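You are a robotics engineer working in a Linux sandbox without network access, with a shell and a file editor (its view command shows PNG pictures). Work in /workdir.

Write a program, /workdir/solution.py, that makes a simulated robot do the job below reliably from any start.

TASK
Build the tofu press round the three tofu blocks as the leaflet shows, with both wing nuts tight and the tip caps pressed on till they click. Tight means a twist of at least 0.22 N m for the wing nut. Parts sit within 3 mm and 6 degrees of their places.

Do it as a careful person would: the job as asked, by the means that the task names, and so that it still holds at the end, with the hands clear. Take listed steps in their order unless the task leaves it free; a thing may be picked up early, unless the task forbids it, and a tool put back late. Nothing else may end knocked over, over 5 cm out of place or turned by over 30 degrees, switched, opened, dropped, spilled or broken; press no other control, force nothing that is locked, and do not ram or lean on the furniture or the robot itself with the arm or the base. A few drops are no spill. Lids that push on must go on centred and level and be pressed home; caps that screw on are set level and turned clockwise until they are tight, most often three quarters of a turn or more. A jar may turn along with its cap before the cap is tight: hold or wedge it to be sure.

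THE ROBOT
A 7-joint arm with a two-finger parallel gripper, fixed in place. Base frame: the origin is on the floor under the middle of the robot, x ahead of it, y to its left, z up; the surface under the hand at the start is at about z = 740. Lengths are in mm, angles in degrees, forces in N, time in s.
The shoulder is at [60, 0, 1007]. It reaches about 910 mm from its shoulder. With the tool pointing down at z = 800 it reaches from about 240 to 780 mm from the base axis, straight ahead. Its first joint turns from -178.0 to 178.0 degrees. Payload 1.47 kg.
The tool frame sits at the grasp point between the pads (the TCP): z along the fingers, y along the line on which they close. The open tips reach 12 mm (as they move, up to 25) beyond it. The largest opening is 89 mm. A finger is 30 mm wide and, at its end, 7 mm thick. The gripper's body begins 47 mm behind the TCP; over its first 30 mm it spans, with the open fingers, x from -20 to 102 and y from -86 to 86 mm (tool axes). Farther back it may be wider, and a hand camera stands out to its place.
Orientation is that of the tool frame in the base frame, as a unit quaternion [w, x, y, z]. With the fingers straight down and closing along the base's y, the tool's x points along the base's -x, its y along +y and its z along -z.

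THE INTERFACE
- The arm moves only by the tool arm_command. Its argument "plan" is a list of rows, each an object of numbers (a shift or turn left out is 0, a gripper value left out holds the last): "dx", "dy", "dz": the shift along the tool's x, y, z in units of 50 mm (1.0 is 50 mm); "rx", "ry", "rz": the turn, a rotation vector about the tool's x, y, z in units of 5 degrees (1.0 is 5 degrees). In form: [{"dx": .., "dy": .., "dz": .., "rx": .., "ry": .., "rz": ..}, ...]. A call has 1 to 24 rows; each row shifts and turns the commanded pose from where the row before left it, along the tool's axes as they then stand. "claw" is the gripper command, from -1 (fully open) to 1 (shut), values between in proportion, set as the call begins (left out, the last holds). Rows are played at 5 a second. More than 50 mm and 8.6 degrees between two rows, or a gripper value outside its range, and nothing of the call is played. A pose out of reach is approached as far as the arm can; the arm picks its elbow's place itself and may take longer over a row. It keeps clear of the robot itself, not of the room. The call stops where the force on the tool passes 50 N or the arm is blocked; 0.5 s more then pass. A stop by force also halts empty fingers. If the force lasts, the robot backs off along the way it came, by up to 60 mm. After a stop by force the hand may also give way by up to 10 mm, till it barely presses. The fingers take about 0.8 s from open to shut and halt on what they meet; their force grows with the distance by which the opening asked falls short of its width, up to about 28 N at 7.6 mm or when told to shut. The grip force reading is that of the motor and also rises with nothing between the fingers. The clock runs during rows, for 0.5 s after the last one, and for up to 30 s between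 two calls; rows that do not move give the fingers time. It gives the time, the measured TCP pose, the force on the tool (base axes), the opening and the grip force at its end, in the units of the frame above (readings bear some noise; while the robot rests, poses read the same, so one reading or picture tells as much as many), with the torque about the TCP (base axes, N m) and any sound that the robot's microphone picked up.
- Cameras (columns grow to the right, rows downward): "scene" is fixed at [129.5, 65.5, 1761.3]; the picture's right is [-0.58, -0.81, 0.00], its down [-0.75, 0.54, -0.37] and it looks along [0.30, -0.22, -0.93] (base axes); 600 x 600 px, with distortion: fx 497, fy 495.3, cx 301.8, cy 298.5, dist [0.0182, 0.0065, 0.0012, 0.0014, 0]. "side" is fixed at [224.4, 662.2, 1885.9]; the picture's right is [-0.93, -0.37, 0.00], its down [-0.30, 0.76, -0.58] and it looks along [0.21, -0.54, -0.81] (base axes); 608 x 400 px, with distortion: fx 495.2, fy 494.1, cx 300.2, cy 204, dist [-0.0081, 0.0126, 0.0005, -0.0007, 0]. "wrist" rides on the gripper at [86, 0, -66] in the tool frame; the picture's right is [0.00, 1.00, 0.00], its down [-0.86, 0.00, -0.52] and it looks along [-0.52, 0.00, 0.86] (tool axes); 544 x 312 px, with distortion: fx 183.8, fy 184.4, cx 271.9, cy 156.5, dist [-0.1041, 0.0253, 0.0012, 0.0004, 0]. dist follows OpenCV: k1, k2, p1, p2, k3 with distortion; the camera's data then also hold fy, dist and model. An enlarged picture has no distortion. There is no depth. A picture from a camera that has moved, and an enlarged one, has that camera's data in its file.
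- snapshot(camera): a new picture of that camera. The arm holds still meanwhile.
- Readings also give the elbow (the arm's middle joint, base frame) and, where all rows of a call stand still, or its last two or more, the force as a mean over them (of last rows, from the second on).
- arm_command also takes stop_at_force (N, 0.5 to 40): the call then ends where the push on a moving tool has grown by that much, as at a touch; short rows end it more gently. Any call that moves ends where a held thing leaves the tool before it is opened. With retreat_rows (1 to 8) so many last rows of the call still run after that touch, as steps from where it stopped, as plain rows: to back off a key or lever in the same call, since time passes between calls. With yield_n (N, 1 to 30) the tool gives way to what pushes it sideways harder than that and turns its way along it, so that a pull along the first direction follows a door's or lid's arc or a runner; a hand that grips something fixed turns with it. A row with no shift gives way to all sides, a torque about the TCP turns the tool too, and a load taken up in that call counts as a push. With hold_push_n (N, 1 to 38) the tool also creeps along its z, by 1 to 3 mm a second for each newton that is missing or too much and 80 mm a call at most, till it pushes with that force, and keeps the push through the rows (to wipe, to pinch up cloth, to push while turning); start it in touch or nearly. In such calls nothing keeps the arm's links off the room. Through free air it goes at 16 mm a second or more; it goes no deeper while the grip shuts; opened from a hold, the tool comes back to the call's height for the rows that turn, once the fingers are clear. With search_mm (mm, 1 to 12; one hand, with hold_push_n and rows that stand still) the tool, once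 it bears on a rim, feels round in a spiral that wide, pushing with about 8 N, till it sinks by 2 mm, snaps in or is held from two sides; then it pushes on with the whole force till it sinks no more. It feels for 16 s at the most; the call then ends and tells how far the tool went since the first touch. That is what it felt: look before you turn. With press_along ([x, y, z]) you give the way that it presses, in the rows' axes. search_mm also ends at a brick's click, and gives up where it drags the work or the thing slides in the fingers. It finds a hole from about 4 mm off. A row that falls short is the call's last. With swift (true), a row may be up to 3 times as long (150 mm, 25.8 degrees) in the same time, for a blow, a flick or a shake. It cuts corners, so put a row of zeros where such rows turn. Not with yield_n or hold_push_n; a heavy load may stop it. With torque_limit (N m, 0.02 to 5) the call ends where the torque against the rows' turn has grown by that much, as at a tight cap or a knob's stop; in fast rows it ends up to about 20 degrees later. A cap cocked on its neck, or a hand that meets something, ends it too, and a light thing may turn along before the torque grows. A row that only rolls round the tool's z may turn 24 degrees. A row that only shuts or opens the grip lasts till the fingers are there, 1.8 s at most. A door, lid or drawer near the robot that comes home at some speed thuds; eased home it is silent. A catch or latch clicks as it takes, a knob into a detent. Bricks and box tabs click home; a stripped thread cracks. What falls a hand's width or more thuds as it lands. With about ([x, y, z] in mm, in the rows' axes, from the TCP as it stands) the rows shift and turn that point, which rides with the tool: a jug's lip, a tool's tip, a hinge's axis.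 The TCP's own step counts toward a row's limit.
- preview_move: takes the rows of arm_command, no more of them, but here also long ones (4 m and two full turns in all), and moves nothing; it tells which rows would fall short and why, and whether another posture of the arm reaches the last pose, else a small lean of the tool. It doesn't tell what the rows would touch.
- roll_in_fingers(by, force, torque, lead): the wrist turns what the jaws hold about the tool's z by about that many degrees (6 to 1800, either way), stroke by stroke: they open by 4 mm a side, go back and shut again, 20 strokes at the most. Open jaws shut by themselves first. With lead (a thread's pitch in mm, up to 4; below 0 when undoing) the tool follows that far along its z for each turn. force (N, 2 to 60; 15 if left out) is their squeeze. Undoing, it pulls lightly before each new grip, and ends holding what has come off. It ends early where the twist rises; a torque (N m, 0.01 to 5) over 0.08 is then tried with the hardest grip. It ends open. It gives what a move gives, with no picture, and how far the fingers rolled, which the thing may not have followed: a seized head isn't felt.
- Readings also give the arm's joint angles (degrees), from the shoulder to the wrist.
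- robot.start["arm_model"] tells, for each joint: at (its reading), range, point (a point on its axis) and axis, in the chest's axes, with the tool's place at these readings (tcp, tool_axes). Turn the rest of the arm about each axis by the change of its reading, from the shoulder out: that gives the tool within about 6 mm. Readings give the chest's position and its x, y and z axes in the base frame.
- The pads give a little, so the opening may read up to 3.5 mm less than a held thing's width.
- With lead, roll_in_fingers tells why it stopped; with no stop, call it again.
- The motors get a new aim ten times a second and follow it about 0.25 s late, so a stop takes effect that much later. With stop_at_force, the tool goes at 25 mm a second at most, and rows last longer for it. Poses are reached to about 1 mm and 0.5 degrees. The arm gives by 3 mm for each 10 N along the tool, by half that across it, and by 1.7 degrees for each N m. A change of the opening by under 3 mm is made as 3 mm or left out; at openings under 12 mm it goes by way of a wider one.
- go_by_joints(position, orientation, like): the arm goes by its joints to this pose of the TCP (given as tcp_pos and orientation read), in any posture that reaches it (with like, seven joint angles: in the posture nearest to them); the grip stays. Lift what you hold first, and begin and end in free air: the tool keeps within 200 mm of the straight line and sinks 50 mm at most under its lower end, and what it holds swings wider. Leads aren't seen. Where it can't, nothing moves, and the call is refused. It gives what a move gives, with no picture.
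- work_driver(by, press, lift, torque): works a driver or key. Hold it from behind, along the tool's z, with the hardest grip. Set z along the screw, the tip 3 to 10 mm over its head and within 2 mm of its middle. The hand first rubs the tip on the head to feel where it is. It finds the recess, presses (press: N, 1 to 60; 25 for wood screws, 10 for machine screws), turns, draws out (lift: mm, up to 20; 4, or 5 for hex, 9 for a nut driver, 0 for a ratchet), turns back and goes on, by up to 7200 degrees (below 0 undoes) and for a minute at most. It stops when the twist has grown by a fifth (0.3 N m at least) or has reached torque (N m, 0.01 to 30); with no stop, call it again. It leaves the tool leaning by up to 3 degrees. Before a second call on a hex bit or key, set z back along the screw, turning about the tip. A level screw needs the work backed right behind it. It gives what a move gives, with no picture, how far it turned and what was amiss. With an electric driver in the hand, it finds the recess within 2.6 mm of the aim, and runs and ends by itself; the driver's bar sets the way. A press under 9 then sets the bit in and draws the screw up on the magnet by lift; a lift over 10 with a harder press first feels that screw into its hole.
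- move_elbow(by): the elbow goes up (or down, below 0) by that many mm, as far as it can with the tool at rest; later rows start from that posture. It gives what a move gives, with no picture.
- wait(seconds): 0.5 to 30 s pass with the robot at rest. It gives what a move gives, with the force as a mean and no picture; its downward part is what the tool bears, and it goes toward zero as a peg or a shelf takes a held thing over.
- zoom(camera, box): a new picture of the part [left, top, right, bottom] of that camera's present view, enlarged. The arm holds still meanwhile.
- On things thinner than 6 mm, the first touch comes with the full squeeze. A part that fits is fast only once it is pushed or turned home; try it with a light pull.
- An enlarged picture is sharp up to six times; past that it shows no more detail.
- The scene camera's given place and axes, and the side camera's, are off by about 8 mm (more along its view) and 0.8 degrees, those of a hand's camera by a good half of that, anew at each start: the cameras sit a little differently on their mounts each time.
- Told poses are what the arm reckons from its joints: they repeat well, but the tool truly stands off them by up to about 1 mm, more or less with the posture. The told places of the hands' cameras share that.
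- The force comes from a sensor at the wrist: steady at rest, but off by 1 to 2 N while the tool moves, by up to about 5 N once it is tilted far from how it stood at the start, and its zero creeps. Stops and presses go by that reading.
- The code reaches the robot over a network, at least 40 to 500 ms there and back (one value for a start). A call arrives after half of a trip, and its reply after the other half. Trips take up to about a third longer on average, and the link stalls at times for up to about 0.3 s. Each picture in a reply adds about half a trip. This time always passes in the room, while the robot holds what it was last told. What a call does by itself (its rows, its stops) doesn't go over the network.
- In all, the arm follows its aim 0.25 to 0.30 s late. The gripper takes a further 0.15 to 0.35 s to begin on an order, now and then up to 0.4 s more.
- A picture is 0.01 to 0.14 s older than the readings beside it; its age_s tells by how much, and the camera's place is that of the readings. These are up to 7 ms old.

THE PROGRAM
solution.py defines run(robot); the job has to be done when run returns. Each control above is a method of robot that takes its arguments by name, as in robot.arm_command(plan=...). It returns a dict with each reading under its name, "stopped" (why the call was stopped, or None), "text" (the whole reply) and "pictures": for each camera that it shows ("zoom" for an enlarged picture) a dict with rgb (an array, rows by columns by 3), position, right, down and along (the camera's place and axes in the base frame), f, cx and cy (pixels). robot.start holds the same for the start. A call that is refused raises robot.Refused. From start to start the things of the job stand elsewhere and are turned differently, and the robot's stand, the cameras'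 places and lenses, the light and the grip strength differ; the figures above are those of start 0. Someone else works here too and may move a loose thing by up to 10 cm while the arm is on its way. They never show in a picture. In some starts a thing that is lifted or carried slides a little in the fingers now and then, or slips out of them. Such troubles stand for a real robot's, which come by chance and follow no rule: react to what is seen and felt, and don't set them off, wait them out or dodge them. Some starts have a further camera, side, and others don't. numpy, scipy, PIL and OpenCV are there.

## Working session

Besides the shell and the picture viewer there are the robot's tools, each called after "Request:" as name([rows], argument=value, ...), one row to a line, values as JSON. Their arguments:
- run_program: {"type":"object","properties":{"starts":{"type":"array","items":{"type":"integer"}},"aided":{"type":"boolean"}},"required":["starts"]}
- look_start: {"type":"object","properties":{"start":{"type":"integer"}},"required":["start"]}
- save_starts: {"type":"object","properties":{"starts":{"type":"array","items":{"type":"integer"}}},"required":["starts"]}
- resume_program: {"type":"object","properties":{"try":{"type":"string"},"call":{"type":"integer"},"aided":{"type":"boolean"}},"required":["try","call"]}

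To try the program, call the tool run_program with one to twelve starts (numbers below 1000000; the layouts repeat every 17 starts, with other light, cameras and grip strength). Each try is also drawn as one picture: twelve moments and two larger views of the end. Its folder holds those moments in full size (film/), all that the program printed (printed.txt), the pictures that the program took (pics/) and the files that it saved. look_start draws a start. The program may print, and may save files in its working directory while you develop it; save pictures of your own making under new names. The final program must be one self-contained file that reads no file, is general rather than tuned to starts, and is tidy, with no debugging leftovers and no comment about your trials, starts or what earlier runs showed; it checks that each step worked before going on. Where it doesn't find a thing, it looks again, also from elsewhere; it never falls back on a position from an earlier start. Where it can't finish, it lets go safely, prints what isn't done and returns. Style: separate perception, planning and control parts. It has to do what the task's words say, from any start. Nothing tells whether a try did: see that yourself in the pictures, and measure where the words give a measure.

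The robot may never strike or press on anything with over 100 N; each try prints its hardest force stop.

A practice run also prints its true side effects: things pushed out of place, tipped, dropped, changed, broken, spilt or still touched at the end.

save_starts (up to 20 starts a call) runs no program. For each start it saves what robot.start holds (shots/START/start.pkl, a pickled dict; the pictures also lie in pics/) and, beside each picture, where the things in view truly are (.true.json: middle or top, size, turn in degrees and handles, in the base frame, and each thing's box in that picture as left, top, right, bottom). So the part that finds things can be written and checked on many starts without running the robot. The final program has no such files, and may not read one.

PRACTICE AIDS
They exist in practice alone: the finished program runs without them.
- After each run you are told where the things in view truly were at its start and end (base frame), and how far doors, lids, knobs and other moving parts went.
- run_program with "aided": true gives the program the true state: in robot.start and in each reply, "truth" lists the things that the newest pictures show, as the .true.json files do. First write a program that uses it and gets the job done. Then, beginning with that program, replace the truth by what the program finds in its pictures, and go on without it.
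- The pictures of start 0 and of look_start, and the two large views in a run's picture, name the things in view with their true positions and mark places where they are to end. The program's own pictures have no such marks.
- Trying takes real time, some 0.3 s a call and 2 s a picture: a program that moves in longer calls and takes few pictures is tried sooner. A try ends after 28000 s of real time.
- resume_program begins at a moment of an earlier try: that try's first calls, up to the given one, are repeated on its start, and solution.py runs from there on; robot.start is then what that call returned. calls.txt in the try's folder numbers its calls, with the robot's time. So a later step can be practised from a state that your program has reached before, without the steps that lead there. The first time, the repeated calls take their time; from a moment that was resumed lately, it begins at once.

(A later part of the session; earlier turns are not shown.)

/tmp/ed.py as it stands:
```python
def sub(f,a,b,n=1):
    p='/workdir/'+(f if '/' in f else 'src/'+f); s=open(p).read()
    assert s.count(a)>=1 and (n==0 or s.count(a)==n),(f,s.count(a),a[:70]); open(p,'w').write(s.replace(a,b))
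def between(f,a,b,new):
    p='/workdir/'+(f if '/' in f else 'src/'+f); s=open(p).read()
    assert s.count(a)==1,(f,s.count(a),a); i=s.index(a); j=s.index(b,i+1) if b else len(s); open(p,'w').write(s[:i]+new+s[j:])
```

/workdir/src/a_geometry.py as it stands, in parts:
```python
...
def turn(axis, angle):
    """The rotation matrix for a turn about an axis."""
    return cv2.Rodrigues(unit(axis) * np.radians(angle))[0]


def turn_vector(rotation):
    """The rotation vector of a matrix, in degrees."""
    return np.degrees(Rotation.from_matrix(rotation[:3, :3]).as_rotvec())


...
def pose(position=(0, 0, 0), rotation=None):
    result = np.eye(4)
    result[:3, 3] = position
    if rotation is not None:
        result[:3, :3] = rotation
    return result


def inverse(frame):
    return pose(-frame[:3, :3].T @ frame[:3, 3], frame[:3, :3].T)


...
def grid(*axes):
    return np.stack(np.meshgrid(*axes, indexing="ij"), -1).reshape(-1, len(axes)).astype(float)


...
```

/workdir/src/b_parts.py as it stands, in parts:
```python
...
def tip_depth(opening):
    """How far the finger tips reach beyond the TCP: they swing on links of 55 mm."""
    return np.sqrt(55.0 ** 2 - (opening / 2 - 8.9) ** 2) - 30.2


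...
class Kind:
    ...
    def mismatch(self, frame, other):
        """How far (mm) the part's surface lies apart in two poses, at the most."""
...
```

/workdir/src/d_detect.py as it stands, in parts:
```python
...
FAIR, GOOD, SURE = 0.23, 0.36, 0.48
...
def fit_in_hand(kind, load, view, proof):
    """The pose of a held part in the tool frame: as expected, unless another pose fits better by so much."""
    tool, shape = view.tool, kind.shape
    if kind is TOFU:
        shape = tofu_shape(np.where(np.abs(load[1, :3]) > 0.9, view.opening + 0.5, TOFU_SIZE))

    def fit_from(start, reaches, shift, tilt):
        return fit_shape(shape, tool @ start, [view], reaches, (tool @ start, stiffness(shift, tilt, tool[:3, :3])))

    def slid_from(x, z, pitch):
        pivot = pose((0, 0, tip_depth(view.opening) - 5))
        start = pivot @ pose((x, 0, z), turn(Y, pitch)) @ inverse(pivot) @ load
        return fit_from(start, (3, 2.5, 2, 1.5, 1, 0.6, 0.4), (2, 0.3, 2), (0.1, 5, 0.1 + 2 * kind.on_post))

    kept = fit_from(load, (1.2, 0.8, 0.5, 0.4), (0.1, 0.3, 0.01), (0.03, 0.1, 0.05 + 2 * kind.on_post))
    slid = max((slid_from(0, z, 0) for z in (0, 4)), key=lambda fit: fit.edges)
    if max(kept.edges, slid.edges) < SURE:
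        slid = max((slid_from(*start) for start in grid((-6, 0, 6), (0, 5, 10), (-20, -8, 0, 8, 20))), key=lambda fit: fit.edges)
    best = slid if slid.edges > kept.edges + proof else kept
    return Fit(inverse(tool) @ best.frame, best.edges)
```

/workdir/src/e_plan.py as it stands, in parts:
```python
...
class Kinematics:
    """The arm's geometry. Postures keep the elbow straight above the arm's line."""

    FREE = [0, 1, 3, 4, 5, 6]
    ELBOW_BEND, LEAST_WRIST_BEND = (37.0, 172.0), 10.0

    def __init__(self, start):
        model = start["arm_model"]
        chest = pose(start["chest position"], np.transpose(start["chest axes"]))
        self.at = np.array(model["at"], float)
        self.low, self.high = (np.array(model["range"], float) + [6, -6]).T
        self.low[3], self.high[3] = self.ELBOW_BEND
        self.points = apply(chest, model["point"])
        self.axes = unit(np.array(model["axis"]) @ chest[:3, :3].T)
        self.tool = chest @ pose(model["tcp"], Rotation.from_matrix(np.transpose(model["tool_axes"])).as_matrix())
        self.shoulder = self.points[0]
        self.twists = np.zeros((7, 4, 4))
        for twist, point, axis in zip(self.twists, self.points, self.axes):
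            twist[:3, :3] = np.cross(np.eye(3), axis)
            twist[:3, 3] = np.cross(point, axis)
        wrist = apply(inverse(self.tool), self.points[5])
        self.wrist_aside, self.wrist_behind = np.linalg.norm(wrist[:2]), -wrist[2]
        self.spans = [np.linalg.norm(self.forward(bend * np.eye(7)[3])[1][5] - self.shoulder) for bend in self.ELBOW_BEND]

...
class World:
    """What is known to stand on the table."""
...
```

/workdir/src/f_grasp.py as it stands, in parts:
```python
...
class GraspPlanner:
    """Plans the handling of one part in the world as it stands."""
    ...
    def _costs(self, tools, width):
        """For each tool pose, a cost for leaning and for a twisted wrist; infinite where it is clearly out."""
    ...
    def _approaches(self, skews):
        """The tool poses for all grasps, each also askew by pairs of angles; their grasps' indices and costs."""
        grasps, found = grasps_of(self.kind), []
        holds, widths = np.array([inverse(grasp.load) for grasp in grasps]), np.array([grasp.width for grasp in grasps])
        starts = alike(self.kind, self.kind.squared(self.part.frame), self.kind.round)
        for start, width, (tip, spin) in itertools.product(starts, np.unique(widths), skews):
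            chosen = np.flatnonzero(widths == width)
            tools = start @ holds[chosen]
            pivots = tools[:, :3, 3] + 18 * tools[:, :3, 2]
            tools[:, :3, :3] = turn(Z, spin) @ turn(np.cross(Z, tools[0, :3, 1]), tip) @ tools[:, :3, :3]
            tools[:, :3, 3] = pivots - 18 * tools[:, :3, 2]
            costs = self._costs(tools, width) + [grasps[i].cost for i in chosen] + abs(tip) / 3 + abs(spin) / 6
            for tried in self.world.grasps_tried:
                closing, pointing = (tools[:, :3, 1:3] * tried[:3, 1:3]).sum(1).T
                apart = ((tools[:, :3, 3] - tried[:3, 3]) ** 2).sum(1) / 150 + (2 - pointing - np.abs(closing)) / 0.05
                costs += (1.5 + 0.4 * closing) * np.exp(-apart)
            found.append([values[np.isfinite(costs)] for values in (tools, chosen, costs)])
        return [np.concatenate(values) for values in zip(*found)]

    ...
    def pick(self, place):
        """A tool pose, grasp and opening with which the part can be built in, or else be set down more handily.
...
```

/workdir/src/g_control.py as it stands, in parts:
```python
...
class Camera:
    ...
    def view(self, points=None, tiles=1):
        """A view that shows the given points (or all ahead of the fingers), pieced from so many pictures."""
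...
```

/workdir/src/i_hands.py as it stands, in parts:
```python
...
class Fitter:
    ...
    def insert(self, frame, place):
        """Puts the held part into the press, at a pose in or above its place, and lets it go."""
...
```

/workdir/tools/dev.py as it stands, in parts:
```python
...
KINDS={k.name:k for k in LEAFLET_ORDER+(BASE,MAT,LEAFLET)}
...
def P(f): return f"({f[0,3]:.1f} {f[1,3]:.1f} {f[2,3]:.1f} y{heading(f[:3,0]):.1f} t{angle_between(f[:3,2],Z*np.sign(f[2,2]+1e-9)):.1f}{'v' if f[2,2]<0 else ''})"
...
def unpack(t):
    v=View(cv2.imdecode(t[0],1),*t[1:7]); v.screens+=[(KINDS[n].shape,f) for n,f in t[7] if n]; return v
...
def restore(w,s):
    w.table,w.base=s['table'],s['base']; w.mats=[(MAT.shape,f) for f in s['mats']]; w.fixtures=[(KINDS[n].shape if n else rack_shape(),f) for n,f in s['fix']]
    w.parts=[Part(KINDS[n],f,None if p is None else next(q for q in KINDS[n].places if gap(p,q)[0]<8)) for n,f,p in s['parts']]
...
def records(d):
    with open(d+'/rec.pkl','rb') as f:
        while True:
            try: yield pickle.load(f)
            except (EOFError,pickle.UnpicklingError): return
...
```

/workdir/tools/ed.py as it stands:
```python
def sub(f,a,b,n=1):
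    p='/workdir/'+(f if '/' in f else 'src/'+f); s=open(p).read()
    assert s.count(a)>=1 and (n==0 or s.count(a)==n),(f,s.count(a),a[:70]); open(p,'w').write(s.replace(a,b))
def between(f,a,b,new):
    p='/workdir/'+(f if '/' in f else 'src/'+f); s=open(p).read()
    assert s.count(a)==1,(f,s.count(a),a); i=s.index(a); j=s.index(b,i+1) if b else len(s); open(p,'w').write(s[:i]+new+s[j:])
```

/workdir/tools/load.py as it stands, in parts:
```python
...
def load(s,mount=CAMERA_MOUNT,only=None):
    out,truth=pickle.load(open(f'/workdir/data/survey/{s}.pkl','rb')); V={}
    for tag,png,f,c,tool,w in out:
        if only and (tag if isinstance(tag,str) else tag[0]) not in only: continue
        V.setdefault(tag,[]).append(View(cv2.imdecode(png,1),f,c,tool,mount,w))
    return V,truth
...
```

```bash
cd /workdir && ls -d runs/*_start{118,135}; python tools/sb.py 029_start135; python tools/sb.py '0*_start118'; for r in runs/029_start135 $(ls -d runs/*_start118|head -1); do echo $r; sed -n '/plan long wall (28[01].[0-9] 78/,/examine long/p' $r/log.txt | grep -E "plan|held|feel|SETB|claw': 1.0|STOP" | cut -c1-130 | head -34; done; python - <<'E'
import sys; sys.path.insert(0,'/workdir/tools')
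from dev import *
st=pickle.load(open('/workdir/runs/033_start152/start.pkl','rb')); k=Kinematics(st); print(k.spans,k.wrist_behind,k.wrist_aside,st['arm_model']['range'],k.shoulder)
E
grep -n "def rack_shape" -A12 src/b_parts.py;  grep -n "def wall_shape" -A12 src/b_parts.py
```

```text
runs/023_start118
runs/029_start135
029_135 |T stage@255 |L stage@349
023_118 |P DROP2,3,57@104 |T DROP2,0,95@224 miss@285 slid@402 stage@498 slid@566 |L stage@677 DROP133,-117,105@699 miss@801x6 |S DROP-119,220,105@947 moved@979 miss@1019x2 refused@1055 stage@1065 |B DROP124,-141,57@1177 |X miss@1254x14 FAILED cross bar@1436 |W DROP76,-209,43@1457 nothome@1532x13 FAILED nylon washer@2162 |N DROP3,-70,135@2182 stage@2233x5 |C DROP-57,-6,167@2574 refused@2731x2 short@2754 refused@2851x2 short@2915 refused@2916 short@2918 lost@2920 FAILED tip cap@2920
runs/029_start135
 plan long wall (281.7 784.7 822.1 y146.1 t25.5v) load[ 8.   -0.   44.49] w10 open26 0.4s
  #405 arm1 {'claw': 1.0} t646 [281.3,783.6,823.1] F[-0.95,-1.86,-0.05] T-0.09 w13.3 g27.8  
 held long wall 0.53 d[-0.99 -0.72  4.56] r[ 0.   -1.19 -0.26] 0.1s
 held long wall 0.55 d[ 0.01 -0.22 -0.  ] r[ 0.    0.01 -0.05] 0.1s
  #423 arm18 {'stop_at_force': 3} t674 [362.9,459.7,846.9] F[0.3,-0.4,-1.5] T-0.01 w9.9 g27.9 STOP stopped in row 13: the force on
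  #425 arm11 {'stop_at_force': 3} t678 [362.0,460.6,846.7] F[-0.1,0.0,-0.3] T-0.02 w9.9 g28.3 STOP stopped in row 6: the force on 
  #427 arm11 {'stop_at_force': 3} t682 [363.0,458.8,845.1] F[0.7,-0.4,-1.7] T0.0 w9.9 g27.7 STOP stopped in row 6: the force on th
  #429 arm10 {'stop_at_force': 3} t685 [362.4,461.0,846.5] F[-0.4,-0.7,-0.7] T-0.03 w9.9 g27.9 STOP stopped in row 4: the force on
 feel long wall h8.4 calls 8 at [-0.52 35.47 56.6 ] aim [-0.47 34.09 48.2 ]
 held long wall 0.58 d[-0.07 -0.   -0.  ] r[-0.    0.05  0.01] 0.1s
  #440 arm11 {'stop_at_force': 3} t695 [363.3,460.2,844.8] F[0.2,-0.2,-1.0] T-0.02 w9.9 g27.6 STOP stopped in row 7: the force on 
  #442 arm9 {'stop_at_force': 3} t698 [361.5,460.0,846.0] F[-0.1,-0.2,-0.8] T0.0 w9.9 g28.7 STOP stopped in row 3: the force on th
  #444 arm10 {'stop_at_force': 3} t702 [363.5,459.9,844.6] F[0.7,0.0,-0.8] T-0.01 w9.9 g27.5 STOP stopped in row 7: the force on t
  #446 arm9 {'stop_at_force': 3} t705 [363.2,461.2,844.6] F[0.5,-0.1,-0.4] T-0.02 w9.9 g28.0 STOP stopped in row 5: the force on t
  #448 arm9 {'stop_at_force': 3} t709 [361.4,460.0,845.7] F[-0.8,0.3,-1.4] T0.04 w9.9 g28.0 STOP stopped in row 4: the force on th
  #450 arm10 {'stop_at_force': 3} t712 [363.5,459.4,844.9] F[-0.1,-0.4,-1.5] T0.0 w9.9 g27.5 STOP stopped in row 6: the force on t
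  #452 arm9 {'stop_at_force': 3} t716 [363.2,460.8,845.0] F[0.5,0.3,-1.2] T-0.02 w9.9 g27.8 STOP stopped in row 5: the force on th
  #454 arm9 {'stop_at_force': 3} t719 [361.5,459.2,845.5] F[-0.1,-0.1,-0.7] T-0.01 w9.9 g27.9 STOP stopped in row 5: the force on 
 feel long wall h-0.5 calls 17 at [ 1.63 34.64 47.74] aim [-0.26 34.38 48.2 ]
runs/023_start118
 plan long wall (280.7 785.9 821.9 y146.1 t25.5v) load[ 8.   -0.   44.49] w10 open26 0.4s
  #799 arm1 {'claw': 1.0} t1077 [280.6,785.1,822.8] F[-0.21,-1.63,0.64] T0.0 w13.6 g24.9  
 SETBACK the fingers missed the long wall
 plan long wall (303.0 772.0 820.9 y145.1 t25.0v) load[38.   -0.   42.66] w10 open31 0.1s
  #815 arm1 {'claw': 1.0} t1099 [302.0,770.6,820.7] F[-0.18,-1.59,0.31] T0.04 w13.9 g24.3  
 SETBACK the fingers missed the long wall
 plan long wall (314.6 766.0 822.3 y150.6 t24.8v) load[38.  -0.  55.1] w10 open30 0.1s
  #831 arm1 {'claw': 1.0} t1121 [313.9,764.9,822.3] F[-0.23,-1.6,0.33] T-0.06 w13.3 g24.5  
 SETBACK the fingers missed the long wall
 plan long wall (271.6 794.2 822.8 y150.1 t26.8v) load[-8.   -0.   43.75] w10 open25 0.2s
  #847 arm1 {'claw': 1.0} t1144 [270.1,793.5,823.9] F[-0.26,-0.65,0.54] T-0.28 w13.3 g24.6  
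 SETBACK the fingers missed the long wall
 plan long wall (288.7 784.3 822.0 y148.1 t25.5v) load[16.   -0.   45.27] w10 open26 0.1s
  #863 arm1 {'claw': 1.0} t1167 [287.7,783.6,822.9] F[-0.11,-1.33,0.63] T-0.12 w13.6 g25.0  
 SETBACK the fingers missed the long wall
 plan long wall (297.4 779.6 822.0 y148.3 t25.5v) load[26.   -0.   46.17] w10 open26 0.2s
  #879 arm1 {'claw': 1.0} t1189 [296.5,778.5,822.1] F[-0.08,-1.07,0.52] T-0.17 w13.9 g24.5  
 SETBACK the fingers missed the long wall
 plan long wall (279.2 792.5 822.9 y150.5 t26.8v) load[ 0.  -0.  45.3] w10 open25 0.1s
  #895 arm1 {'claw': 1.0} t1211 [279.2,792.2,824.2] F[0.12,-0.55,1.03] T-0.17 w11.9 g24.9  
 held long wall 0.42 d[-0.02  0.11  0.  ] r[ 0.    0.01 -0.04] 0.1s
 held long wall 0.44 d[-0.06 -0.08  0.  ] r[ 0.    0.02 -0.05] 0.1s
  #913 arm17 {'stop_at_force': 3} t1234 [367.2,463.1,845.1] F[0.3,0.1,0.5] T-0.01 w9.9 g24.9 STOP stopped in row 11: the force on 
  #915 arm11 {'stop_at_force': 3} t1237 [366.4,463.0,844.8] F[0.4,0.1,0.0] T0.02 w9.9 g24.6 STOP stopped in row 5: the force on th
 feel long wall h-0.1 calls 6 at [ 0.28 32.39 49.86] aim [-0.03 33.57 50.  ]
[np.float64(643.9413494892029), np.float64(180.38002489908502)] 246.81889156401917 76.10180528153795 [[-175.0, 175.0], [-116.0, 118.0], [-175.0, 175.0], [-3.0, 181.0], [-175.0, 175.0], [-95.0, 178.0], [-175.0, 175.0]] [  60.     0.  1006.9]
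121:def rack_shape():
122-    """The ribs that carry the bar (at -x) and the walls on one of the mats, in that mat's frame."""
123-    shape = Shape(5).box((-140, -64, 5), (-100, -56, 13)).box((-140, 56, 5), (-100, 64, 13))
124-    for x, side in itertools.product((-60, 0, 60, 120), (-1, 1)):
125-        shape.box((x + side * 6, -24, 5), (x + side * 10, 24, 13))
126-    return shape
127-
128-
129-@dataclass(eq=False)
130-class Hold:
131-    """A way to take a part: the line on which the fingers close, the width, and the face they touch."""
132-
133-    axis: np.ndarray
72:def wall_shape(half_length, slot_x, up):
73-    """A wall with two slots to half its height, which open upward (up 1) or downward (-1)."""
74-    inner, outer = slot_x - 5.6, slot_x + 5.6
75-    half = [(half_length, -30), (half_length, 30), (outer, 30), (outer, -0.4), (inner, -0.4), (inner, 30)]
76-    outline = half + [(-x, z) for x, z in half[::-1]]
77-    shape = Shape(3.3).slab([(up * x, up * z) for x, z in outline], -5, 5, 0.4)
78-    for left, right, top in ((-half_length, half_length, -0.4), (-half_length, -outer, 30),
79-                             (-inner, inner, 30), (outer, half_length, 30)):
80-        low, high = sorted((-30 * up, top * up))
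81-        shape.block((left, -5, low), (right, 5, high))
82-    return shape
83-
84-
```

```bash
cd /workdir && python - <<'E'
import glob,re,numpy as np,collections
S=collections.defaultdict(list)
for d in sorted(glob.glob('runs/02[5-9]*')+glob.glob('runs/03*')):
    try: L=open(d+'/log.txt').read().split('\n')
    except: continue
    for l in L:
        m=re.match(r' held (.*) (\d\.\d\d) d\[(.*?)\] r\[(.*?)\]',l)
        if m:
            dd=np.array(m[3].split(),float); r=np.array(m[4].split(),float); S[m[1]].append(float(m[2]))
            if np.linalg.norm(dd)>2 or abs(r[1])>3: print(d[5:8],d[-3:],m[1],m[2],dd.round(1),r.round(1))
for k,v in S.items(): print(k,len(v),np.percentile(v,[0,5,50]).round(2))
E
```

```text
025 120 tofu block 0.49 [-4.2  0.   1.2] [ -0.  -14.4   0.1]
025 120 tofu block 0.59 [ 3.4 -0.2 -0.6] [-0.  15.1  0. ]
025 121 wing nut 0.69 [-0.2  0.  -0.4] [ 0.  -3.2 -0. ]
025 121 wing nut 0.67 [-0.4  0.  -0.7] [ 0.  -5.2  0.1]
025 121 wing nut 0.67 [-0.2 -0.  -0.6] [ 0.  -4.9 -0.2]
025 121 wing nut 0.67 [-0.5 -0.  -0.9] [ 0.  -8.1 -0.4]
025 121 wing nut 0.67 [-0.2  0.  -0.7] [ 0.  -5.5  0.1]
025 121 wing nut 0.67 [-0.4 -0.  -1.7] [ 0.  -5.6 -0.2]
025 121 wing nut 0.67 [-0.3 -0.  -0.5] [ 0.  -5.1 -0.1]
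025 121 wing nut 0.67 [-0.3  0.  -0.5] [ 0.  -5.  -0.3]
025 121 wing nut 0.64 [ 0.3  0.  -0.4] [ 0.  -4.9  0.1]
025 121 wing nut 0.68 [-0.1 -0.  -0.6] [ 0.  -4.5 -0.1]
025 121 wing nut 0.69 [-0.4  0.  -0.4] [ 0.  -4.3 -0.3]
025 121 wing nut 0.68 [-0.7  0.  -0. ] [-0.  -7.   0.2]
025 121 wing nut 0.67 [-0.2 -0.  -0.4] [ 0.  -4.4 -0.2]
025 121 wing nut 0.68 [-0.4 -0.  -0.6] [ 0.  -5.  -0.2]
025 122 tofu block 0.51 [-3.5  0.2  1. ] [  0.  -10.4  -0. ]
025 122 tofu block 0.57 [ 2.8 -0.2 -0.5] [ 0.  12.4 -0. ]
025 123 tofu block 0.48 [-5.  0.  1.] [  0.  -18.1  -0. ]
025 123 tofu block 0.49 [ 4.8 -0.1 -1.1] [ 0.  13.9  0. ]
025 123 tofu block 0.68 [-3.2 -0.3  4.2] [-0.  -3.8  0. ]
025 123 short wall 0.61 [-1.1  0.1  2.4] [ 0.  -2.9 -0.1]
028 124 short wall 0.54 [ 1.5 -0.2  3.3] [ 0. -0. -0.]
028 124 tip cap 0.56 [ 1.   0.1 -2.5] [-0.  -1.  -0.1]
028 128 cross bar 0.55 [0.4 0.3 2.7] [ 0.  -0.5  0.1]
028 129 short wall 0.58 [-1.3 -0.1  2.3] [-0.  -3.3  0. ]
028 129 cross bar 0.72 [-0.2  0.1  3.7] [-0.  -0.6  0. ]
029 130 tofu block 0.64 [-1.2  0.2  2.1] [0.  2.8 0. ]
029 132 tofu block 0.41 [-5.4  0.3  3.2] [-0.  18.1  0. ]
029 133 tofu block 0.54 [-0.1 -0.6  6. ] [ 0.   0.5 -0. ]
029 135 long wall 0.53 [-1.  -0.7  4.6] [ 0.  -1.2 -0.3]
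031 136 short wall 0.56 [-1.7  0.   2.9] [ 0.  -4.1  0. ]
031 137 tip cap 0.37 [ 1.2 -0.6  0.6] [ 0.1 -8.9  1.1]
031 140 tofu block 0.65 [-1.4 -0.5  1.8] [-0. -5.  0.]
032 142 nylon washer 0.55 [-1.3 -0.2  2.5] [ 0.  21.7 -0.2]
032 143 tofu block 0.61 [0.  0.  3.8] [-0.  -1.2  0. ]
032 145 tofu block 0.66 [-1.4 -0.4  1. ] [-0.  -3.7  0. ]
032 145 short wall 0.59 [-1.8  0.1  2.8] [ 0.  -3.9  0. ]
032 145 short wall 0.54 [-1.2 -0.1  2.3] [-0.  -2.5 -0. ]
033 152 tofu block 0.65 [-1.9 -0.1  6.9] [-0.  2.  0.]
033 152 tofu block 0.67 [-4.3  0.   6.2] [-0.  -3.4 -0. ]
033 152 long wall 0.43 [  7.6   0.1 -10.5] [ 0.  17.3 -0. ]
033 152 long wall 0.59 [ 1.1 -0.3  6.4] [-0.  -2.9  0.1]
033 152 long wall 0.47 [-11.6  -0.5  13.6] [ -0.  -20.   -0.3]
033 152 short wall 0.55 [-1.1  0.1  2.2] [ 0.  -4.7 -0. ]
drain plate 101 [0.65 0.7  0.78]
tofu block 283 [0.28 0.41 0.56]
long wall 150 [0.41 0.49 0.59]
short wall 137 [0.42 0.47 0.57]
press block 64 [0.43 0.45 0.55]
cross bar 72 [0.42 0.53 0.64]
nylon washer 129 [0.46 0.51 0.59]
wing nut 189 [0.39 0.6  0.67]
tip cap 133 [0.31 0.39 0.49]
```

```bash
cd /workdir && python - <<'E'
import sys; sys.path.insert(0,'tools')
from ed import *
between('d_detect.py','    def slid_from(x, z, pitch):','    best = slid if','''    def slid_from(x, z, pitch, cock=0):
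        pivot = pose((0, 0, tip_depth(view.opening) - 5))
        start = pivot @ pose((x, 0, z), turn(X, cock) @ turn(Y, pitch)) @ inverse(pivot) @ load
        spreads = (2, (3, 5, 3)) if cock else ((2, 0.3, 2), (0.1, 5, 0.1 + 2 * kind.on_post))
        return fit_from(start, (3, 2.5, 2, 1.5, 1, 0.6, 0.4), *spreads)

    kept = fit_from(load, (1.2, 0.8, 0.5, 0.4), (0.1, 0.3, 0.01), (0.03, 0.1, 0.05 + 2 * kind.on_post))
    slid = max((slid_from(0, z, 0) for z in (0, 4)), key=lambda fit: fit.edges)
    if max(kept.edges, slid.edges) < SURE:
        starts = [*grid((-6, 0, 6), (0, 5, 10), (-20, -8, 0, 8, 20))]
        if view.opening < 15:
            starts += [*grid([0], (0, 4), (-8, 0, 8), (-8, 8))]
        slid = max((slid_from(*start) for start in starts), key=lambda fit: fit.edges)
''')
sub('f_grasp.py','''            costs = self._costs(tools, width) + [grasps[i].cost for i in chosen] + abs(tip) / 3 + abs(spin) / 6
''','''            costs = self._costs(tools, width) + abs(tip) / 3 + abs(spin) / 6
            costs += [grasps[i].cost * (2.5 if tip else 1) for i in chosen]
''')
E
cat > /tmp/h3.py <<'E'
import sys,glob; sys.path.insert(0,'/workdir/tools')
from dev import *
n=0
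for d in sorted(glob.glob('/workdir/runs/029*')+glob.glob('/workdir/runs/03[123]*'))+['/workdir/runs/023_start118']:
    for r in records(d):
        if r['tag']=='held' and 'wall' in r['kind']:
            k=KINDS[r['kind']]; f=fit_in_hand(k,r['load'],unpack(r['views'][-1]),0.15); n+=1
            if k.mismatch(f.frame,r['frame'])>1: print(d[-3:],r['call'],r['kind'],f'{f.edges:.2f}',f.frame[:3,3]-r['load'][:3,3],turn_vector(f.frame@inverse(r['load'])))
        if r['tag']=='inspect' and r['kind']=='long wall' and r['frame'][1,3]>790 and r['call']<800:
            w=World(Kinematics(pickle.load(open(d+'/start.pkl','rb'))),740); restore(w,r['state']); p=min(w.parts,key=lambda p:gap(p.frame,r['frame'])[0])
            t=time.time(); pl=GraspPlanner(w,p).pick(LONG_WALL.places[1]); print(d[-3:],'plan',P(pl[0]),pl[1].load[:3,3],round(pl[1].cost,2),round(time.time()-t,1))
print(n)
E
python /tmp/h3.py
```

```text
135 plan (281.7 784.7 822.1 y146.1 t25.5v) [ 8.   -0.   44.49] 1.99 1.7
145 569 short wall 0.48 [ 0.05 -0.1   0.  ] [-0.    0.03  0.01]
152 plan (280.4 784.0 822.0 y146.1 t25.5v) [ 8.   -0.   44.49] 1.99 0.1
152 413 long wall 0.58 [-2.9  -6.    5.91] [ 9.34 -2.99  0.29]
152 520 long wall 0.54 [-0.02  0.01 -0.  ] [ 0.   -0.02  0.03]
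152 527 long wall 0.57 [-2.51 -6.06 11.4 ] [ 10.34 -12.65  -0.43]
118 plan (280.7 785.9 821.9 y146.1 t25.5v) [ 8.   -0.   44.49] 1.99 0.1
213
```

```bash
cd /workdir && python - <<'E'
import sys; sys.path.insert(0,'tools')
from ed import *
sub('e_plan.py','    ELBOW_BEND, LEAST_WRIST_BEND = (37.0, 172.0), 10.0\n','    SWING, ELBOW_BEND, LEAST_WRIST_BEND = (-140.0, 140.0), (37.0, 172.0), 10.0\n')
sub('e_plan.py','        self.low[3], self.high[3] = self.ELBOW_BEND\n','        self.low[0], self.high[0] = self.SWING\n        self.low[3], self.high[3] = self.ELBOW_BEND\n')
E
grep -h " carried" runs/03*/log.txt | sed 's/.*\[ *//' | awk '{print $1+0}' | sort -n | sed -n '1p;$p'; timeout 400 python tools/fuzz.py 200 212 | tr '\n' ';'
```

```text
-74
80
200 132 ok {'long wall needs another grip': 1};201 133 ok ;202 134 ok ;203 135 ok {'long wall needs another grip': 1};204 136 ok ;205 137 ok ;206 138 ok ;207 139 ok ;208 140 FAIL tofu block r896 {"tofu block is out of hand's reach": 14};209 141 ok ;210 138 ok ;211 142 ok ;
```

Request:
run_program(starts=[153,154,155,156,157,158])

```text
start 153: the program ran to its end; ended at 2045 s after 1220 calls; force stops 0; side effects: none; picture: runs/034_start153/film.png
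truly, at the start (base frame, mm): tofu press base middle [543.0, -77.0, 815.0], turned 3.0 degrees; drain plate middle [488.0, -255.0, 755.0], turned -90.0 degrees; tofu block middle [594.0, -314.0, 771.0], turned 104.0 degrees; tofu block middle [750.0, -271.0, 761.0], turned -149.0 degrees; tofu block middle [604.0, -460.0, 761.0], turned -114.0 degrees; long wall middle [513.0, 210.0, 780.0], turned -88.0 degrees; short wall middle [393.0, 206.0, 780.0], turned -88.0 degrees; long wall middle [573.0, 213.0, 780.0], turned -88.0 degrees; short wall middle [453.0, 208.0, 780.0], turned -88.0 degrees; press block middle [422.0, -466.0, 762.0], turned 142.0 degrees; cross bar middle [300.0, 175.0, 760.0], turned 107.0 degrees; nylon washer middle [445.0, -342.0, 754.0], turned 37.0 degrees; nylon washer middle [299.0, -349.0, 754.0], turned 161.0 degrees; wing nut middle [303.0, -450.0, 752.0], turned 85.0 degrees; tip cap middle [326.0, -268.0, 758.0], turned 117.0 degrees; wing nut middle [391.0, -278.0, 760.0], turned 176.0 degrees
truly, at the end (base frame, mm): tofu press base middle [583.0, -92.0, 815.0], turned -3.0 degrees; drain plate middle [583.0, -92.0, 761.0], turned -3.0 degrees; tofu block middle [581.0, -94.0, 787.0], turned 177.0 degrees; tofu block middle [612.0, -96.0, 787.0], turned -3.0 degrees; tofu block middle [550.0, -92.0, 787.0], turned -3.0 degrees; long wall middle [582.0, -126.0, 786.0], turned 177.0 degrees; short wall middle [525.0, -89.0, 786.0], turned 87.0 degrees; long wall middle [585.0, -58.0, 786.0], turned 177.0 degrees; short wall middle [642.0, -94.0, 786.0], turned 87.0 degrees; press block middle [584.0, -90.0, 824.0], turned 177.0 degrees; cross bar middle [583.0, -91.0, 846.0], turned -3.0 degrees; nylon washer middle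 [681.0, -96.0, 856.0], turned 67.0 degrees; nylon washer middle [485.0, -87.0, 856.0], turned -160.0 degrees; wing nut middle [681.0, -96.0, 870.0], turned 76.0 degrees; tip cap middle [485.0, -87.0, 890.0], turned 138.0 degrees; wing nut middle [485.0, -87.0, 870.0], turned -116.0 degrees
The press is built: both wing nuts are tight and both caps have clicked on.
real 3199 cpu 179 calls 1220 MB 471

start 154: the program ran to its end; ended at 2038 s after 1066 calls; force stops 0; side effects: none; picture: runs/034_start154/film.png
truly, at the start (base frame, mm): tofu press base middle [490.0, 409.0, 815.0], turned 143.0 degrees; drain plate middle [580.0, 209.0, 755.0], turned -136.0 degrees; tofu block middle [677.0, 301.0, 771.0], turned 82.0 degrees; tofu block middle [768.0, 280.0, 761.0], turned -143.0 degrees; tofu block middle [704.0, 228.0, 771.0], turned 150.0 degrees; long wall middle [248.0, 640.0, 780.0], turned -37.0 degrees; short wall middle [177.0, 544.0, 780.0], turned -37.0 degrees; long wall middle [284.0, 688.0, 780.0], turned -37.0 degrees; short wall middle [213.0, 592.0, 780.0], turned -37.0 degrees; press block middle [730.0, 81.0, 766.0], turned 81.0 degrees; cross bar middle [201.0, 432.0, 761.0], turned 159.0 degrees; nylon washer middle [467.0, 100.0, 754.0], turned 170.0 degrees; nylon washer middle [532.0, 76.0, 754.0], turned -125.0 degrees; wing nut middle [682.0, 11.0, 760.0], turned 126.0 degrees; tip cap middle [649.0, -35.0, 758.0], turned -94.0 degrees; wing nut middle [569.0, 103.0, 760.0], turned 115.0 degrees
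truly, at the end (base frame, mm): tofu press base middle [489.0, 409.0, 815.0], turned 143.0 degrees; drain plate middle [489.0, 409.0, 761.0], turned 143.0 degrees; tofu block middle [516.0, 389.0, 787.0], turned 143.0 degrees; tofu block middle [463.0, 428.0, 787.0], turned -37.0 degrees; tofu block middle [489.0, 408.0, 787.0], turned 143.0 degrees; long wall middle [510.0, 436.0, 786.0], turned 143.0 degrees; short wall middle [536.0, 373.0, 786.0], turned -127.0 degrees; long wall middle [469.0, 382.0, 786.0], turned 143.0 degrees; short wall middle [443.0, 444.0, 786.0], turned -127.0 degrees; press block middle [490.0, 408.0, 824.0], turned -38.0 degrees; cross bar middle [488.0, 409.0, 846.0], turned -37.0 degrees; nylon washer middle [567.0, 350.0, 856.0], turned 173.0 degrees; nylon washer middle [411.0, 469.0, 856.0], turned -88.0 degrees; wing nut middle [411.0, 468.0, 870.0], turned 132.0 degrees; tip cap middle [411.0, 468.0, 890.0], turned -34.0 degrees; wing nut middle [567.0, 350.0, 870.0], turned 104.0 degrees
The press is built: both wing nuts are tight and both caps have clicked on.
real 3178 cpu 143 calls 1066 MB 387

start 155: the program ran to its end; ended at 1997 s after 1086 calls; force stops 0; side effects: none; picture: runs/034_start155/film.png
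truly, at the start (base frame, mm): tofu press base middle [425.0, -18.0, 815.0], turned -11.0 degrees; drain plate middle [407.0, -199.0, 755.0], turned 159.0 degrees; tofu block middle [535.0, -215.0, 771.0], turned 70.0 degrees; tofu block middle [539.0, -306.0, 771.0], turned -18.0 degrees; tofu block middle [673.0, -302.0, 761.0], turned 113.0 degrees; long wall middle [468.0, 295.0, 780.0], turned -79.0 degrees; short wall middle [350.0, 272.0, 780.0], turned -79.0 degrees; long wall middle [527.0, 307.0, 780.0], turned -79.0 degrees; short wall middle [409.0, 284.0, 780.0], turned -79.0 degrees; press block middle [438.0, -378.0, 766.0], turned 0.0 degrees; cross bar middle [291.0, 260.0, 764.0], turned -79.0 degrees; nylon washer middle [239.0, -200.0, 751.0], turned 161.0 degrees; nylon washer middle [421.0, -300.0, 754.0], turned -53.0 degrees; wing nut middle [341.0, -465.0, 750.0], turned 114.0 degrees; tip cap middle [295.0, -283.0, 758.0], turned -103.0 degrees; wing nut middle [249.0, -449.0, 752.0], turned -71.0 degrees
truly, at the end (base frame, mm): tofu press base middle [425.0, -18.0, 815.0], turned -11.0 degrees; drain plate middle [425.0, -17.0, 761.0], turned 169.0 degrees; tofu block middle [425.0, -18.0, 787.0], turned 170.0 degrees; tofu block middle [457.0, -24.0, 787.0], turned -10.0 degrees; tofu block middle [393.0, -12.0, 787.0], turned 169.0 degrees; long wall middle [431.0, 16.0, 786.0], turned 169.0 degrees; short wall middle [482.0, -29.0, 786.0], turned -101.0 degrees; long wall middle [419.0, -51.0, 786.0], turned 169.0 degrees; short wall middle [368.0, -7.0, 786.0], turned -100.0 degrees; press block middle [426.0, -18.0, 824.0], turned -11.0 degrees; cross bar middle [424.0, -18.0, 846.0], turned 169.0 degrees; nylon washer middle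 [522.0, -37.0, 856.0], turned 167.0 degrees; nylon washer middle [328.0, 0.0, 856.0], turned -3.0 degrees; wing nut middle [329.0, 0.0, 870.0], turned 84.0 degrees; tip cap middle [521.0, -36.0, 890.0], turned -67.0 degrees; wing nut middle [521.0, -36.0, 870.0], turned -20.0 degrees
The press is built: both wing nuts are tight and both caps have clicked on.
real 3094 cpu 149 calls 1086 MB 449

start 156: the program ran to its end; ended at 2097 s after 1111 calls; force stops 0; side effects: none; picture: runs/034_start156/film.png
truly, at the start (base frame, mm): tofu press base middle [517.0, 364.0, 815.0], turned -38.0 degrees; drain plate middle [653.0, 175.0, 755.0], turned -45.0 degrees; tofu block middle [738.0, 259.0, 771.0], turned -53.0 degrees; tofu block middle [747.0, 190.0, 771.0], turned -45.0 degrees; tofu block middle [881.0, 182.0, 761.0], turned -45.0 degrees; long wall middle [279.0, 599.0, 780.0], turned -37.0 degrees; short wall middle [206.0, 504.0, 780.0], turned -37.0 degrees; long wall middle [315.0, 647.0, 780.0], turned -37.0 degrees; short wall middle [242.0, 551.0, 780.0], turned -37.0 degrees; press block middle [789.0, 58.0, 766.0], turned -145.0 degrees; cross bar middle [170.0, 456.0, 764.0], turned -37.0 degrees; nylon washer middle [740.0, -45.0, 744.0], turned -42.0 degrees; nylon washer middle [491.0, 55.0, 751.0], turned 83.0 degrees; wing nut middle [568.0, 67.0, 760.0], turned -45.0 degrees; tip cap middle [630.0, -68.0, 758.0], turned 126.0 degrees; wing nut middle [677.0, 15.0, 760.0], turned -96.0 degrees
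truly, at the end (base frame, mm): tofu press base middle [516.0, 363.0, 815.0], turned -37.0 degrees; drain plate middle [516.0, 363.0, 761.0], turned -38.0 degrees; tofu block middle [543.0, 343.0, 787.0], turned 142.0 degrees; tofu block middle [517.0, 363.0, 787.0], turned -38.0 degrees; tofu block middle [491.0, 383.0, 787.0], turned 143.0 degrees; long wall middle [537.0, 390.0, 786.0], turned 143.0 degrees; short wall middle [563.0, 328.0, 786.0], turned -127.0 degrees; long wall middle [496.0, 336.0, 786.0], turned 143.0 degrees; short wall middle [470.0, 398.0, 786.0], turned -127.0 degrees; press block middle [517.0, 363.0, 824.0], turned 142.0 degrees; cross bar middle [517.0, 363.0, 846.0], turned 143.0 degrees; nylon washer middle [439.0, 423.0, 856.0], turned 8.0 degrees; nylon washer middle [594.0, 304.0, 856.0], turned 52.0 degrees; wing nut middle [594.0, 304.0, 870.0], turned -77.0 degrees; tip cap middle [439.0, 423.0, 890.0], turned -155.0 degrees; wing nut middle [439.0, 423.0, 870.0], turned -46.0 degrees
The press is built: both wing nuts are tight and both caps have clicked on.
real 3062 cpu 161 calls 1111 MB 475

start 157: the program ran to its end; ended at 1665 s after 1035 calls; force stops 0; side effects: none; picture: runs/034_start157/film.png
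truly, at the start (base frame, mm): tofu press base middle [536.0, 278.0, 815.0], turned 77.0 degrees; drain plate middle [667.0, 94.0, 755.0], turned -45.0 degrees; tofu block middle [868.0, 296.0, 761.0], turned 98.0 degrees; tofu block middle [824.0, 50.0, 771.0], turned -175.0 degrees; tofu block middle [742.0, 230.0, 766.0], turned 106.0 degrees; long wall middle [328.0, 503.0, 780.0], turned -58.0 degrees; short wall middle [227.0, 439.0, 780.0], turned -58.0 degrees; long wall middle [379.0, 535.0, 780.0], turned -58.0 degrees; short wall middle [277.0, 471.0, 780.0], turned -58.0 degrees; press block middle [781.0, -30.0, 766.0], turned -31.0 degrees; cross bar middle [152.0, 362.0, 752.0], turned -56.0 degrees; nylon washer middle [585.0, 84.0, 754.0], turned 31.0 degrees; nylon washer middle [494.0, -7.0, 754.0], turned -14.0 degrees; wing nut middle [661.0, 6.0, 760.0], turned -127.0 degrees; tip cap middle [653.0, -69.0, 758.0], turned 116.0 degrees; wing nut middle [563.0, -71.0, 760.0], turned 81.0 degrees
truly, at the end (base frame, mm): tofu press base middle [536.0, 278.0, 815.0], turned 77.0 degrees; drain plate middle [536.0, 278.0, 761.0], turned 78.0 degrees; tofu block middle [543.0, 310.0, 787.0], turned -103.0 degrees; tofu block middle [529.0, 245.0, 787.0], turned 78.0 degrees; tofu block middle [536.0, 277.0, 787.0], turned 77.0 degrees; long wall middle [569.0, 270.0, 786.0], turned -103.0 degrees; short wall middle [523.0, 221.0, 786.0], turned 167.0 degrees; long wall middle [503.0, 285.0, 786.0], turned -103.0 degrees; short wall middle [549.0, 334.0, 786.0], turned 167.0 degrees; press block middle [537.0, 278.0, 824.0], turned 77.0 degrees; cross bar middle [536.0, 277.0, 846.0], turned -103.0 degrees; nylon washer middle [557.0, 373.0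, 856.0], turned 53.0 degrees; nylon washer middle [515.0, 182.0, 856.0], turned -50.0 degrees; wing nut middle [558.0, 374.0, 870.0], turned -68.0 degrees; tip cap middle [515.0, 183.0, 890.0], turned 139.0 degrees; wing nut middle [515.0, 183.0, 870.0], turned 83.0 degrees
The press is built: both wing nuts are tight and both caps have clicked on.
real 2752 cpu 154 calls 1035 MB 442

start 158: the program ran to its end; ended at 2031 s after 1191 calls; force stops 0; side effects: none; picture: runs/034_start158/film.png
truly, at the start (base frame, mm): tofu press base middle [533.0, -25.0, 815.0], turned 127.0 degrees; drain plate middle [488.0, -255.0, 755.0], turned -90.0 degrees; tofu block middle [607.0, -230.0, 771.0], turned -179.0 degrees; tofu block middle [624.0, -318.0, 769.0], turned 129.0 degrees; tofu block middle [506.0, -372.0, 771.0], turned -43.0 degrees; long wall middle [538.0, 309.0, 780.0], turned -95.0 degrees; short wall middle [419.0, 320.0, 780.0], turned -95.0 degrees; long wall middle [598.0, 303.0, 780.0], turned -95.0 degrees; short wall middle [479.0, 314.0, 780.0], turned -95.0 degrees; press block middle [411.0, -412.0, 766.0], turned -56.0 degrees; cross bar middle [359.0, 326.0, 764.0], turned -95.0 degrees; nylon washer middle [368.0, -213.0, 754.0], turned 143.0 degrees; nylon washer middle [289.0, -326.0, 751.0], turned -114.0 degrees; wing nut middle [316.0, -234.0, 760.0], turned -40.0 degrees; tip cap middle [430.0, -247.0, 758.0], turned 85.0 degrees; wing nut middle [391.0, -289.0, 760.0], turned -10.0 degrees
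truly, at the end (base frame, mm): tofu press base middle [533.0, -25.0, 815.0], turned 127.0 degrees; drain plate middle [533.0, -24.0, 761.0], turned -53.0 degrees; tofu block middle [553.0, -50.0, 787.0], turned -53.0 degrees; tofu block middle [514.0, 1.0, 787.0], turned -53.0 degrees; tofu block middle [533.0, -24.0, 787.0], turned -53.0 degrees; long wall middle [560.0, -4.0, 786.0], turned 127.0 degrees; short wall middle [568.0, -70.0, 786.0], turned -143.0 degrees; long wall middle [506.0, -45.0, 786.0], turned 127.0 degrees; short wall middle [498.0, 22.0, 786.0], turned -143.0 degrees; press block middle [534.0, -24.0, 824.0], turned -53.0 degrees; cross bar middle [534.0, -25.0, 846.0], turned 127.0 degrees; nylon washer middle [593.0, -103.0, 856.0], turned 163.0 degrees; nylon washer middle [475.0, 54.0, 856.0], turned -113.0 degrees; wing nut middle [592.0, -103.0, 870.0], turned 73.0 degrees; tip cap middle [592.0, -103.0, 890.0], turned 106.0 degrees; wing nut middle [474.0, 53.0, 870.0], turned 73.0 degrees
The press is built: both wing nuts are tight and both caps have clicked on.
real 3273 cpu 296 calls 1191 MB 872
```

```bash
cd /workdir && python tools/sb.py 034; grep -v "^  #" runs/034_start153/log.txt | sed -n '/^== drain/,/^== short wall/p' | grep -v -E "glance|carried|settle" | cut -c1-140
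```

```text
034_153 |S slip@446 miss@485 refused@506 a move was refused (it found no@506 stage@516 |X stuck@724 slip@730 moved@764 refused@772 a move was refused (it found no@772
034_154 |T stage@255 |C stage@937
034_155 |T moved@236x2 |N moved@723x2
034_156 |T stage@260 moved@271x2 |B slip@579
034_157 |T stage@256
034_158 |C moved@969
== drain plate [0. 0.]
 inspect drain plate 0.76 (488.7 -255.1 755.8 y90.1 t0.0) moved 0.3
 plan drain plate (488.7 -227.1 773.9 y-89.9 t0.0v) load[28.   -0.   18.08] w56 open70 0.3s
 held drain plate 0.76 d[ 0.47 -0.1   0.01] r[0.   0.03 0.02] 0.1s
 held drain plate 0.81 d[0.06 0.03 0.01] r[-0.   -0.01  0.02] 0.1s
 base d[0.08 0.4  0.  ] r[0.   0.01 0.01]
 feel drain plate h-0.1 calls 1 at [ 0.48  0.44 20.94] aim [ 0.09  0.4  21.  ]
 examine drain plate 0.86 d[ 0.28  0.13 -0.15] a0.3
== tofu block [0. 0.]
 inspect tofu block 0.66 (594.8 -314.1 771.6 y103.8 t0.0) moved 0.5
 plan tofu block (594.3 -311.9 784.3 y-76.2 t10.0v) load[ 0.   -0.   12.69] w50 open64 0.4s
 held tofu block 0.62 d[0.18 0.04 0.  ] r[0.   0.03 0.  ] 0.0s
 held tofu block 0.61 d[0.06 0.01 0.  ] r[ 0.    0.02 -0.  ] 0.0s
 base d[0.14 0.3  0.  ] r[0.   0.01 0.  ]
 feel tofu block h0.5 calls 2 at [ 0.48  0.19 47.55] aim [ 0.15  0.3  47.  ]
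 examine tofu block 0.54 d[ 0.53  0.43 -0.71] a0.1
== tofu block [-33.   0.]
 inspect tofu block 0.26 (602.7 -457.8 761.9 y65.9 t90.0) moved 9.0
 find tofu block (604.8 -460.2 762.2 y-114.1 t0.0)0.69 0s
 plan tofu block (604.8 -460.2 778.2 y-114.1 t0.0v) load[ 0.   -0.   16.39] w50 open64 0.0s
 held tofu block 0.66 d[-0.09 -0.16 -0.  ] r[0.   0.03 0.  ] 0.0s
 held tofu block 0.68 d[0.01 0.11 0.  ] r[0.   0.03 0.  ] 0.0s
 base d[ 0.84  0.35 -0.  ] r[ 0.    0.01 -0.06]
 feel tofu block h0.0 calls 2 at [-32.86   0.6   47.01] aim [-32.16   0.38  47.  ]
 examine tofu block 0.64 d[ 0.39  0.72 -0.63] a0.3
== tofu block [33.  0.]
 inspect tofu block 0.69 (750.7 -271.2 762.1 y31.4 t0.0) moved 1.1
 plan tofu block (744.6 -274.9 779.5 y-148.6 t10.0v) load[-4.   -0.   18.69] w50 open64 0.0s
 held tofu block 0.60 d[ 0.1  -0.15  0.  ] r[-0.    0.03  0.  ] 0.0s
 held tofu block 0.53 d[ 0.12 -0.05  0.  ] r[-0.    0.02  0.01] 0.0s
 base d[0.04 0.42 0.  ] r[ 0.    0.01 -0.07]
 feel tofu block h0.1 calls 2 at [33.15  0.32 47.06] aim [33.05  0.38 47.  ]
 examine tofu block 0.65 d[ 1.5   0.1  -0.32] a0.3
 examine tofu block 0.70 d[ 0.51  0.42 -0.74] a0.3
 examine tofu block 0.65 d[ 0.35  0.64 -0.57] a0.4
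 examine tofu block 0.65 d[ 1.33  0.22 -0.49] a0.4
== long wall [  0. -34.]
 inspect long wall 0.60 (513.6 210.6 780.7 y92.2 t0.0) moved 0.7
 plan long wall (513.6 210.5 823.5 y92.2 t0.0v) load[ 0.   -0.   42.66] w10 open24 0.6s
 held long wall 0.64 d[ 0.03 -0.05  0.  ] r[ 0.01 -0.02 -0.06] 0.1s
 held long wall 0.63 d[ 0.04 -0.07  0.  ] r[ 0.01 -0.02 -0.02] 0.1s
 base d[-0.36  0.35  0.  ] r[0.   0.01 0.01]
 feel long wall h0.3 calls 2 at [  0.04 -33.24  52.31] aim [ -0.35 -33.65  52.  ]
 examine long wall 0.72 d[ 0.01  0.55 -0.46] a0.3
== long wall [ 0. 34.]
 inspect long wall 0.60 (573.6 213.0 780.5 y92.2 t0.0) moved 0.8
 plan long wall (573.6 213.0 823.5 y92.2 t0.0v) load[ 0.   -0.   42.66] w10 open24 0.0s
 held long wall 0.65 d[ 0.09 -0.09 -0.  ] r[ 0.01 -0.07 -0.07] 0.1s
 held long wall 0.65 d[ 0.05 -0.03 -0.  ] r[ 0.   -0.02 -0.01] 0.1s
 base d[-0.01  0.21  0.  ] r[0.   0.01 0.12]
 feel long wall h-0.1 calls 2 at [ 0.1  34.14 51.9 ] aim [-0.08 34.2  52.  ]
 examine long wall 0.74 d[ 0.12  0.36 -0.49] a0.3
== short wall [-58.   0.]
```

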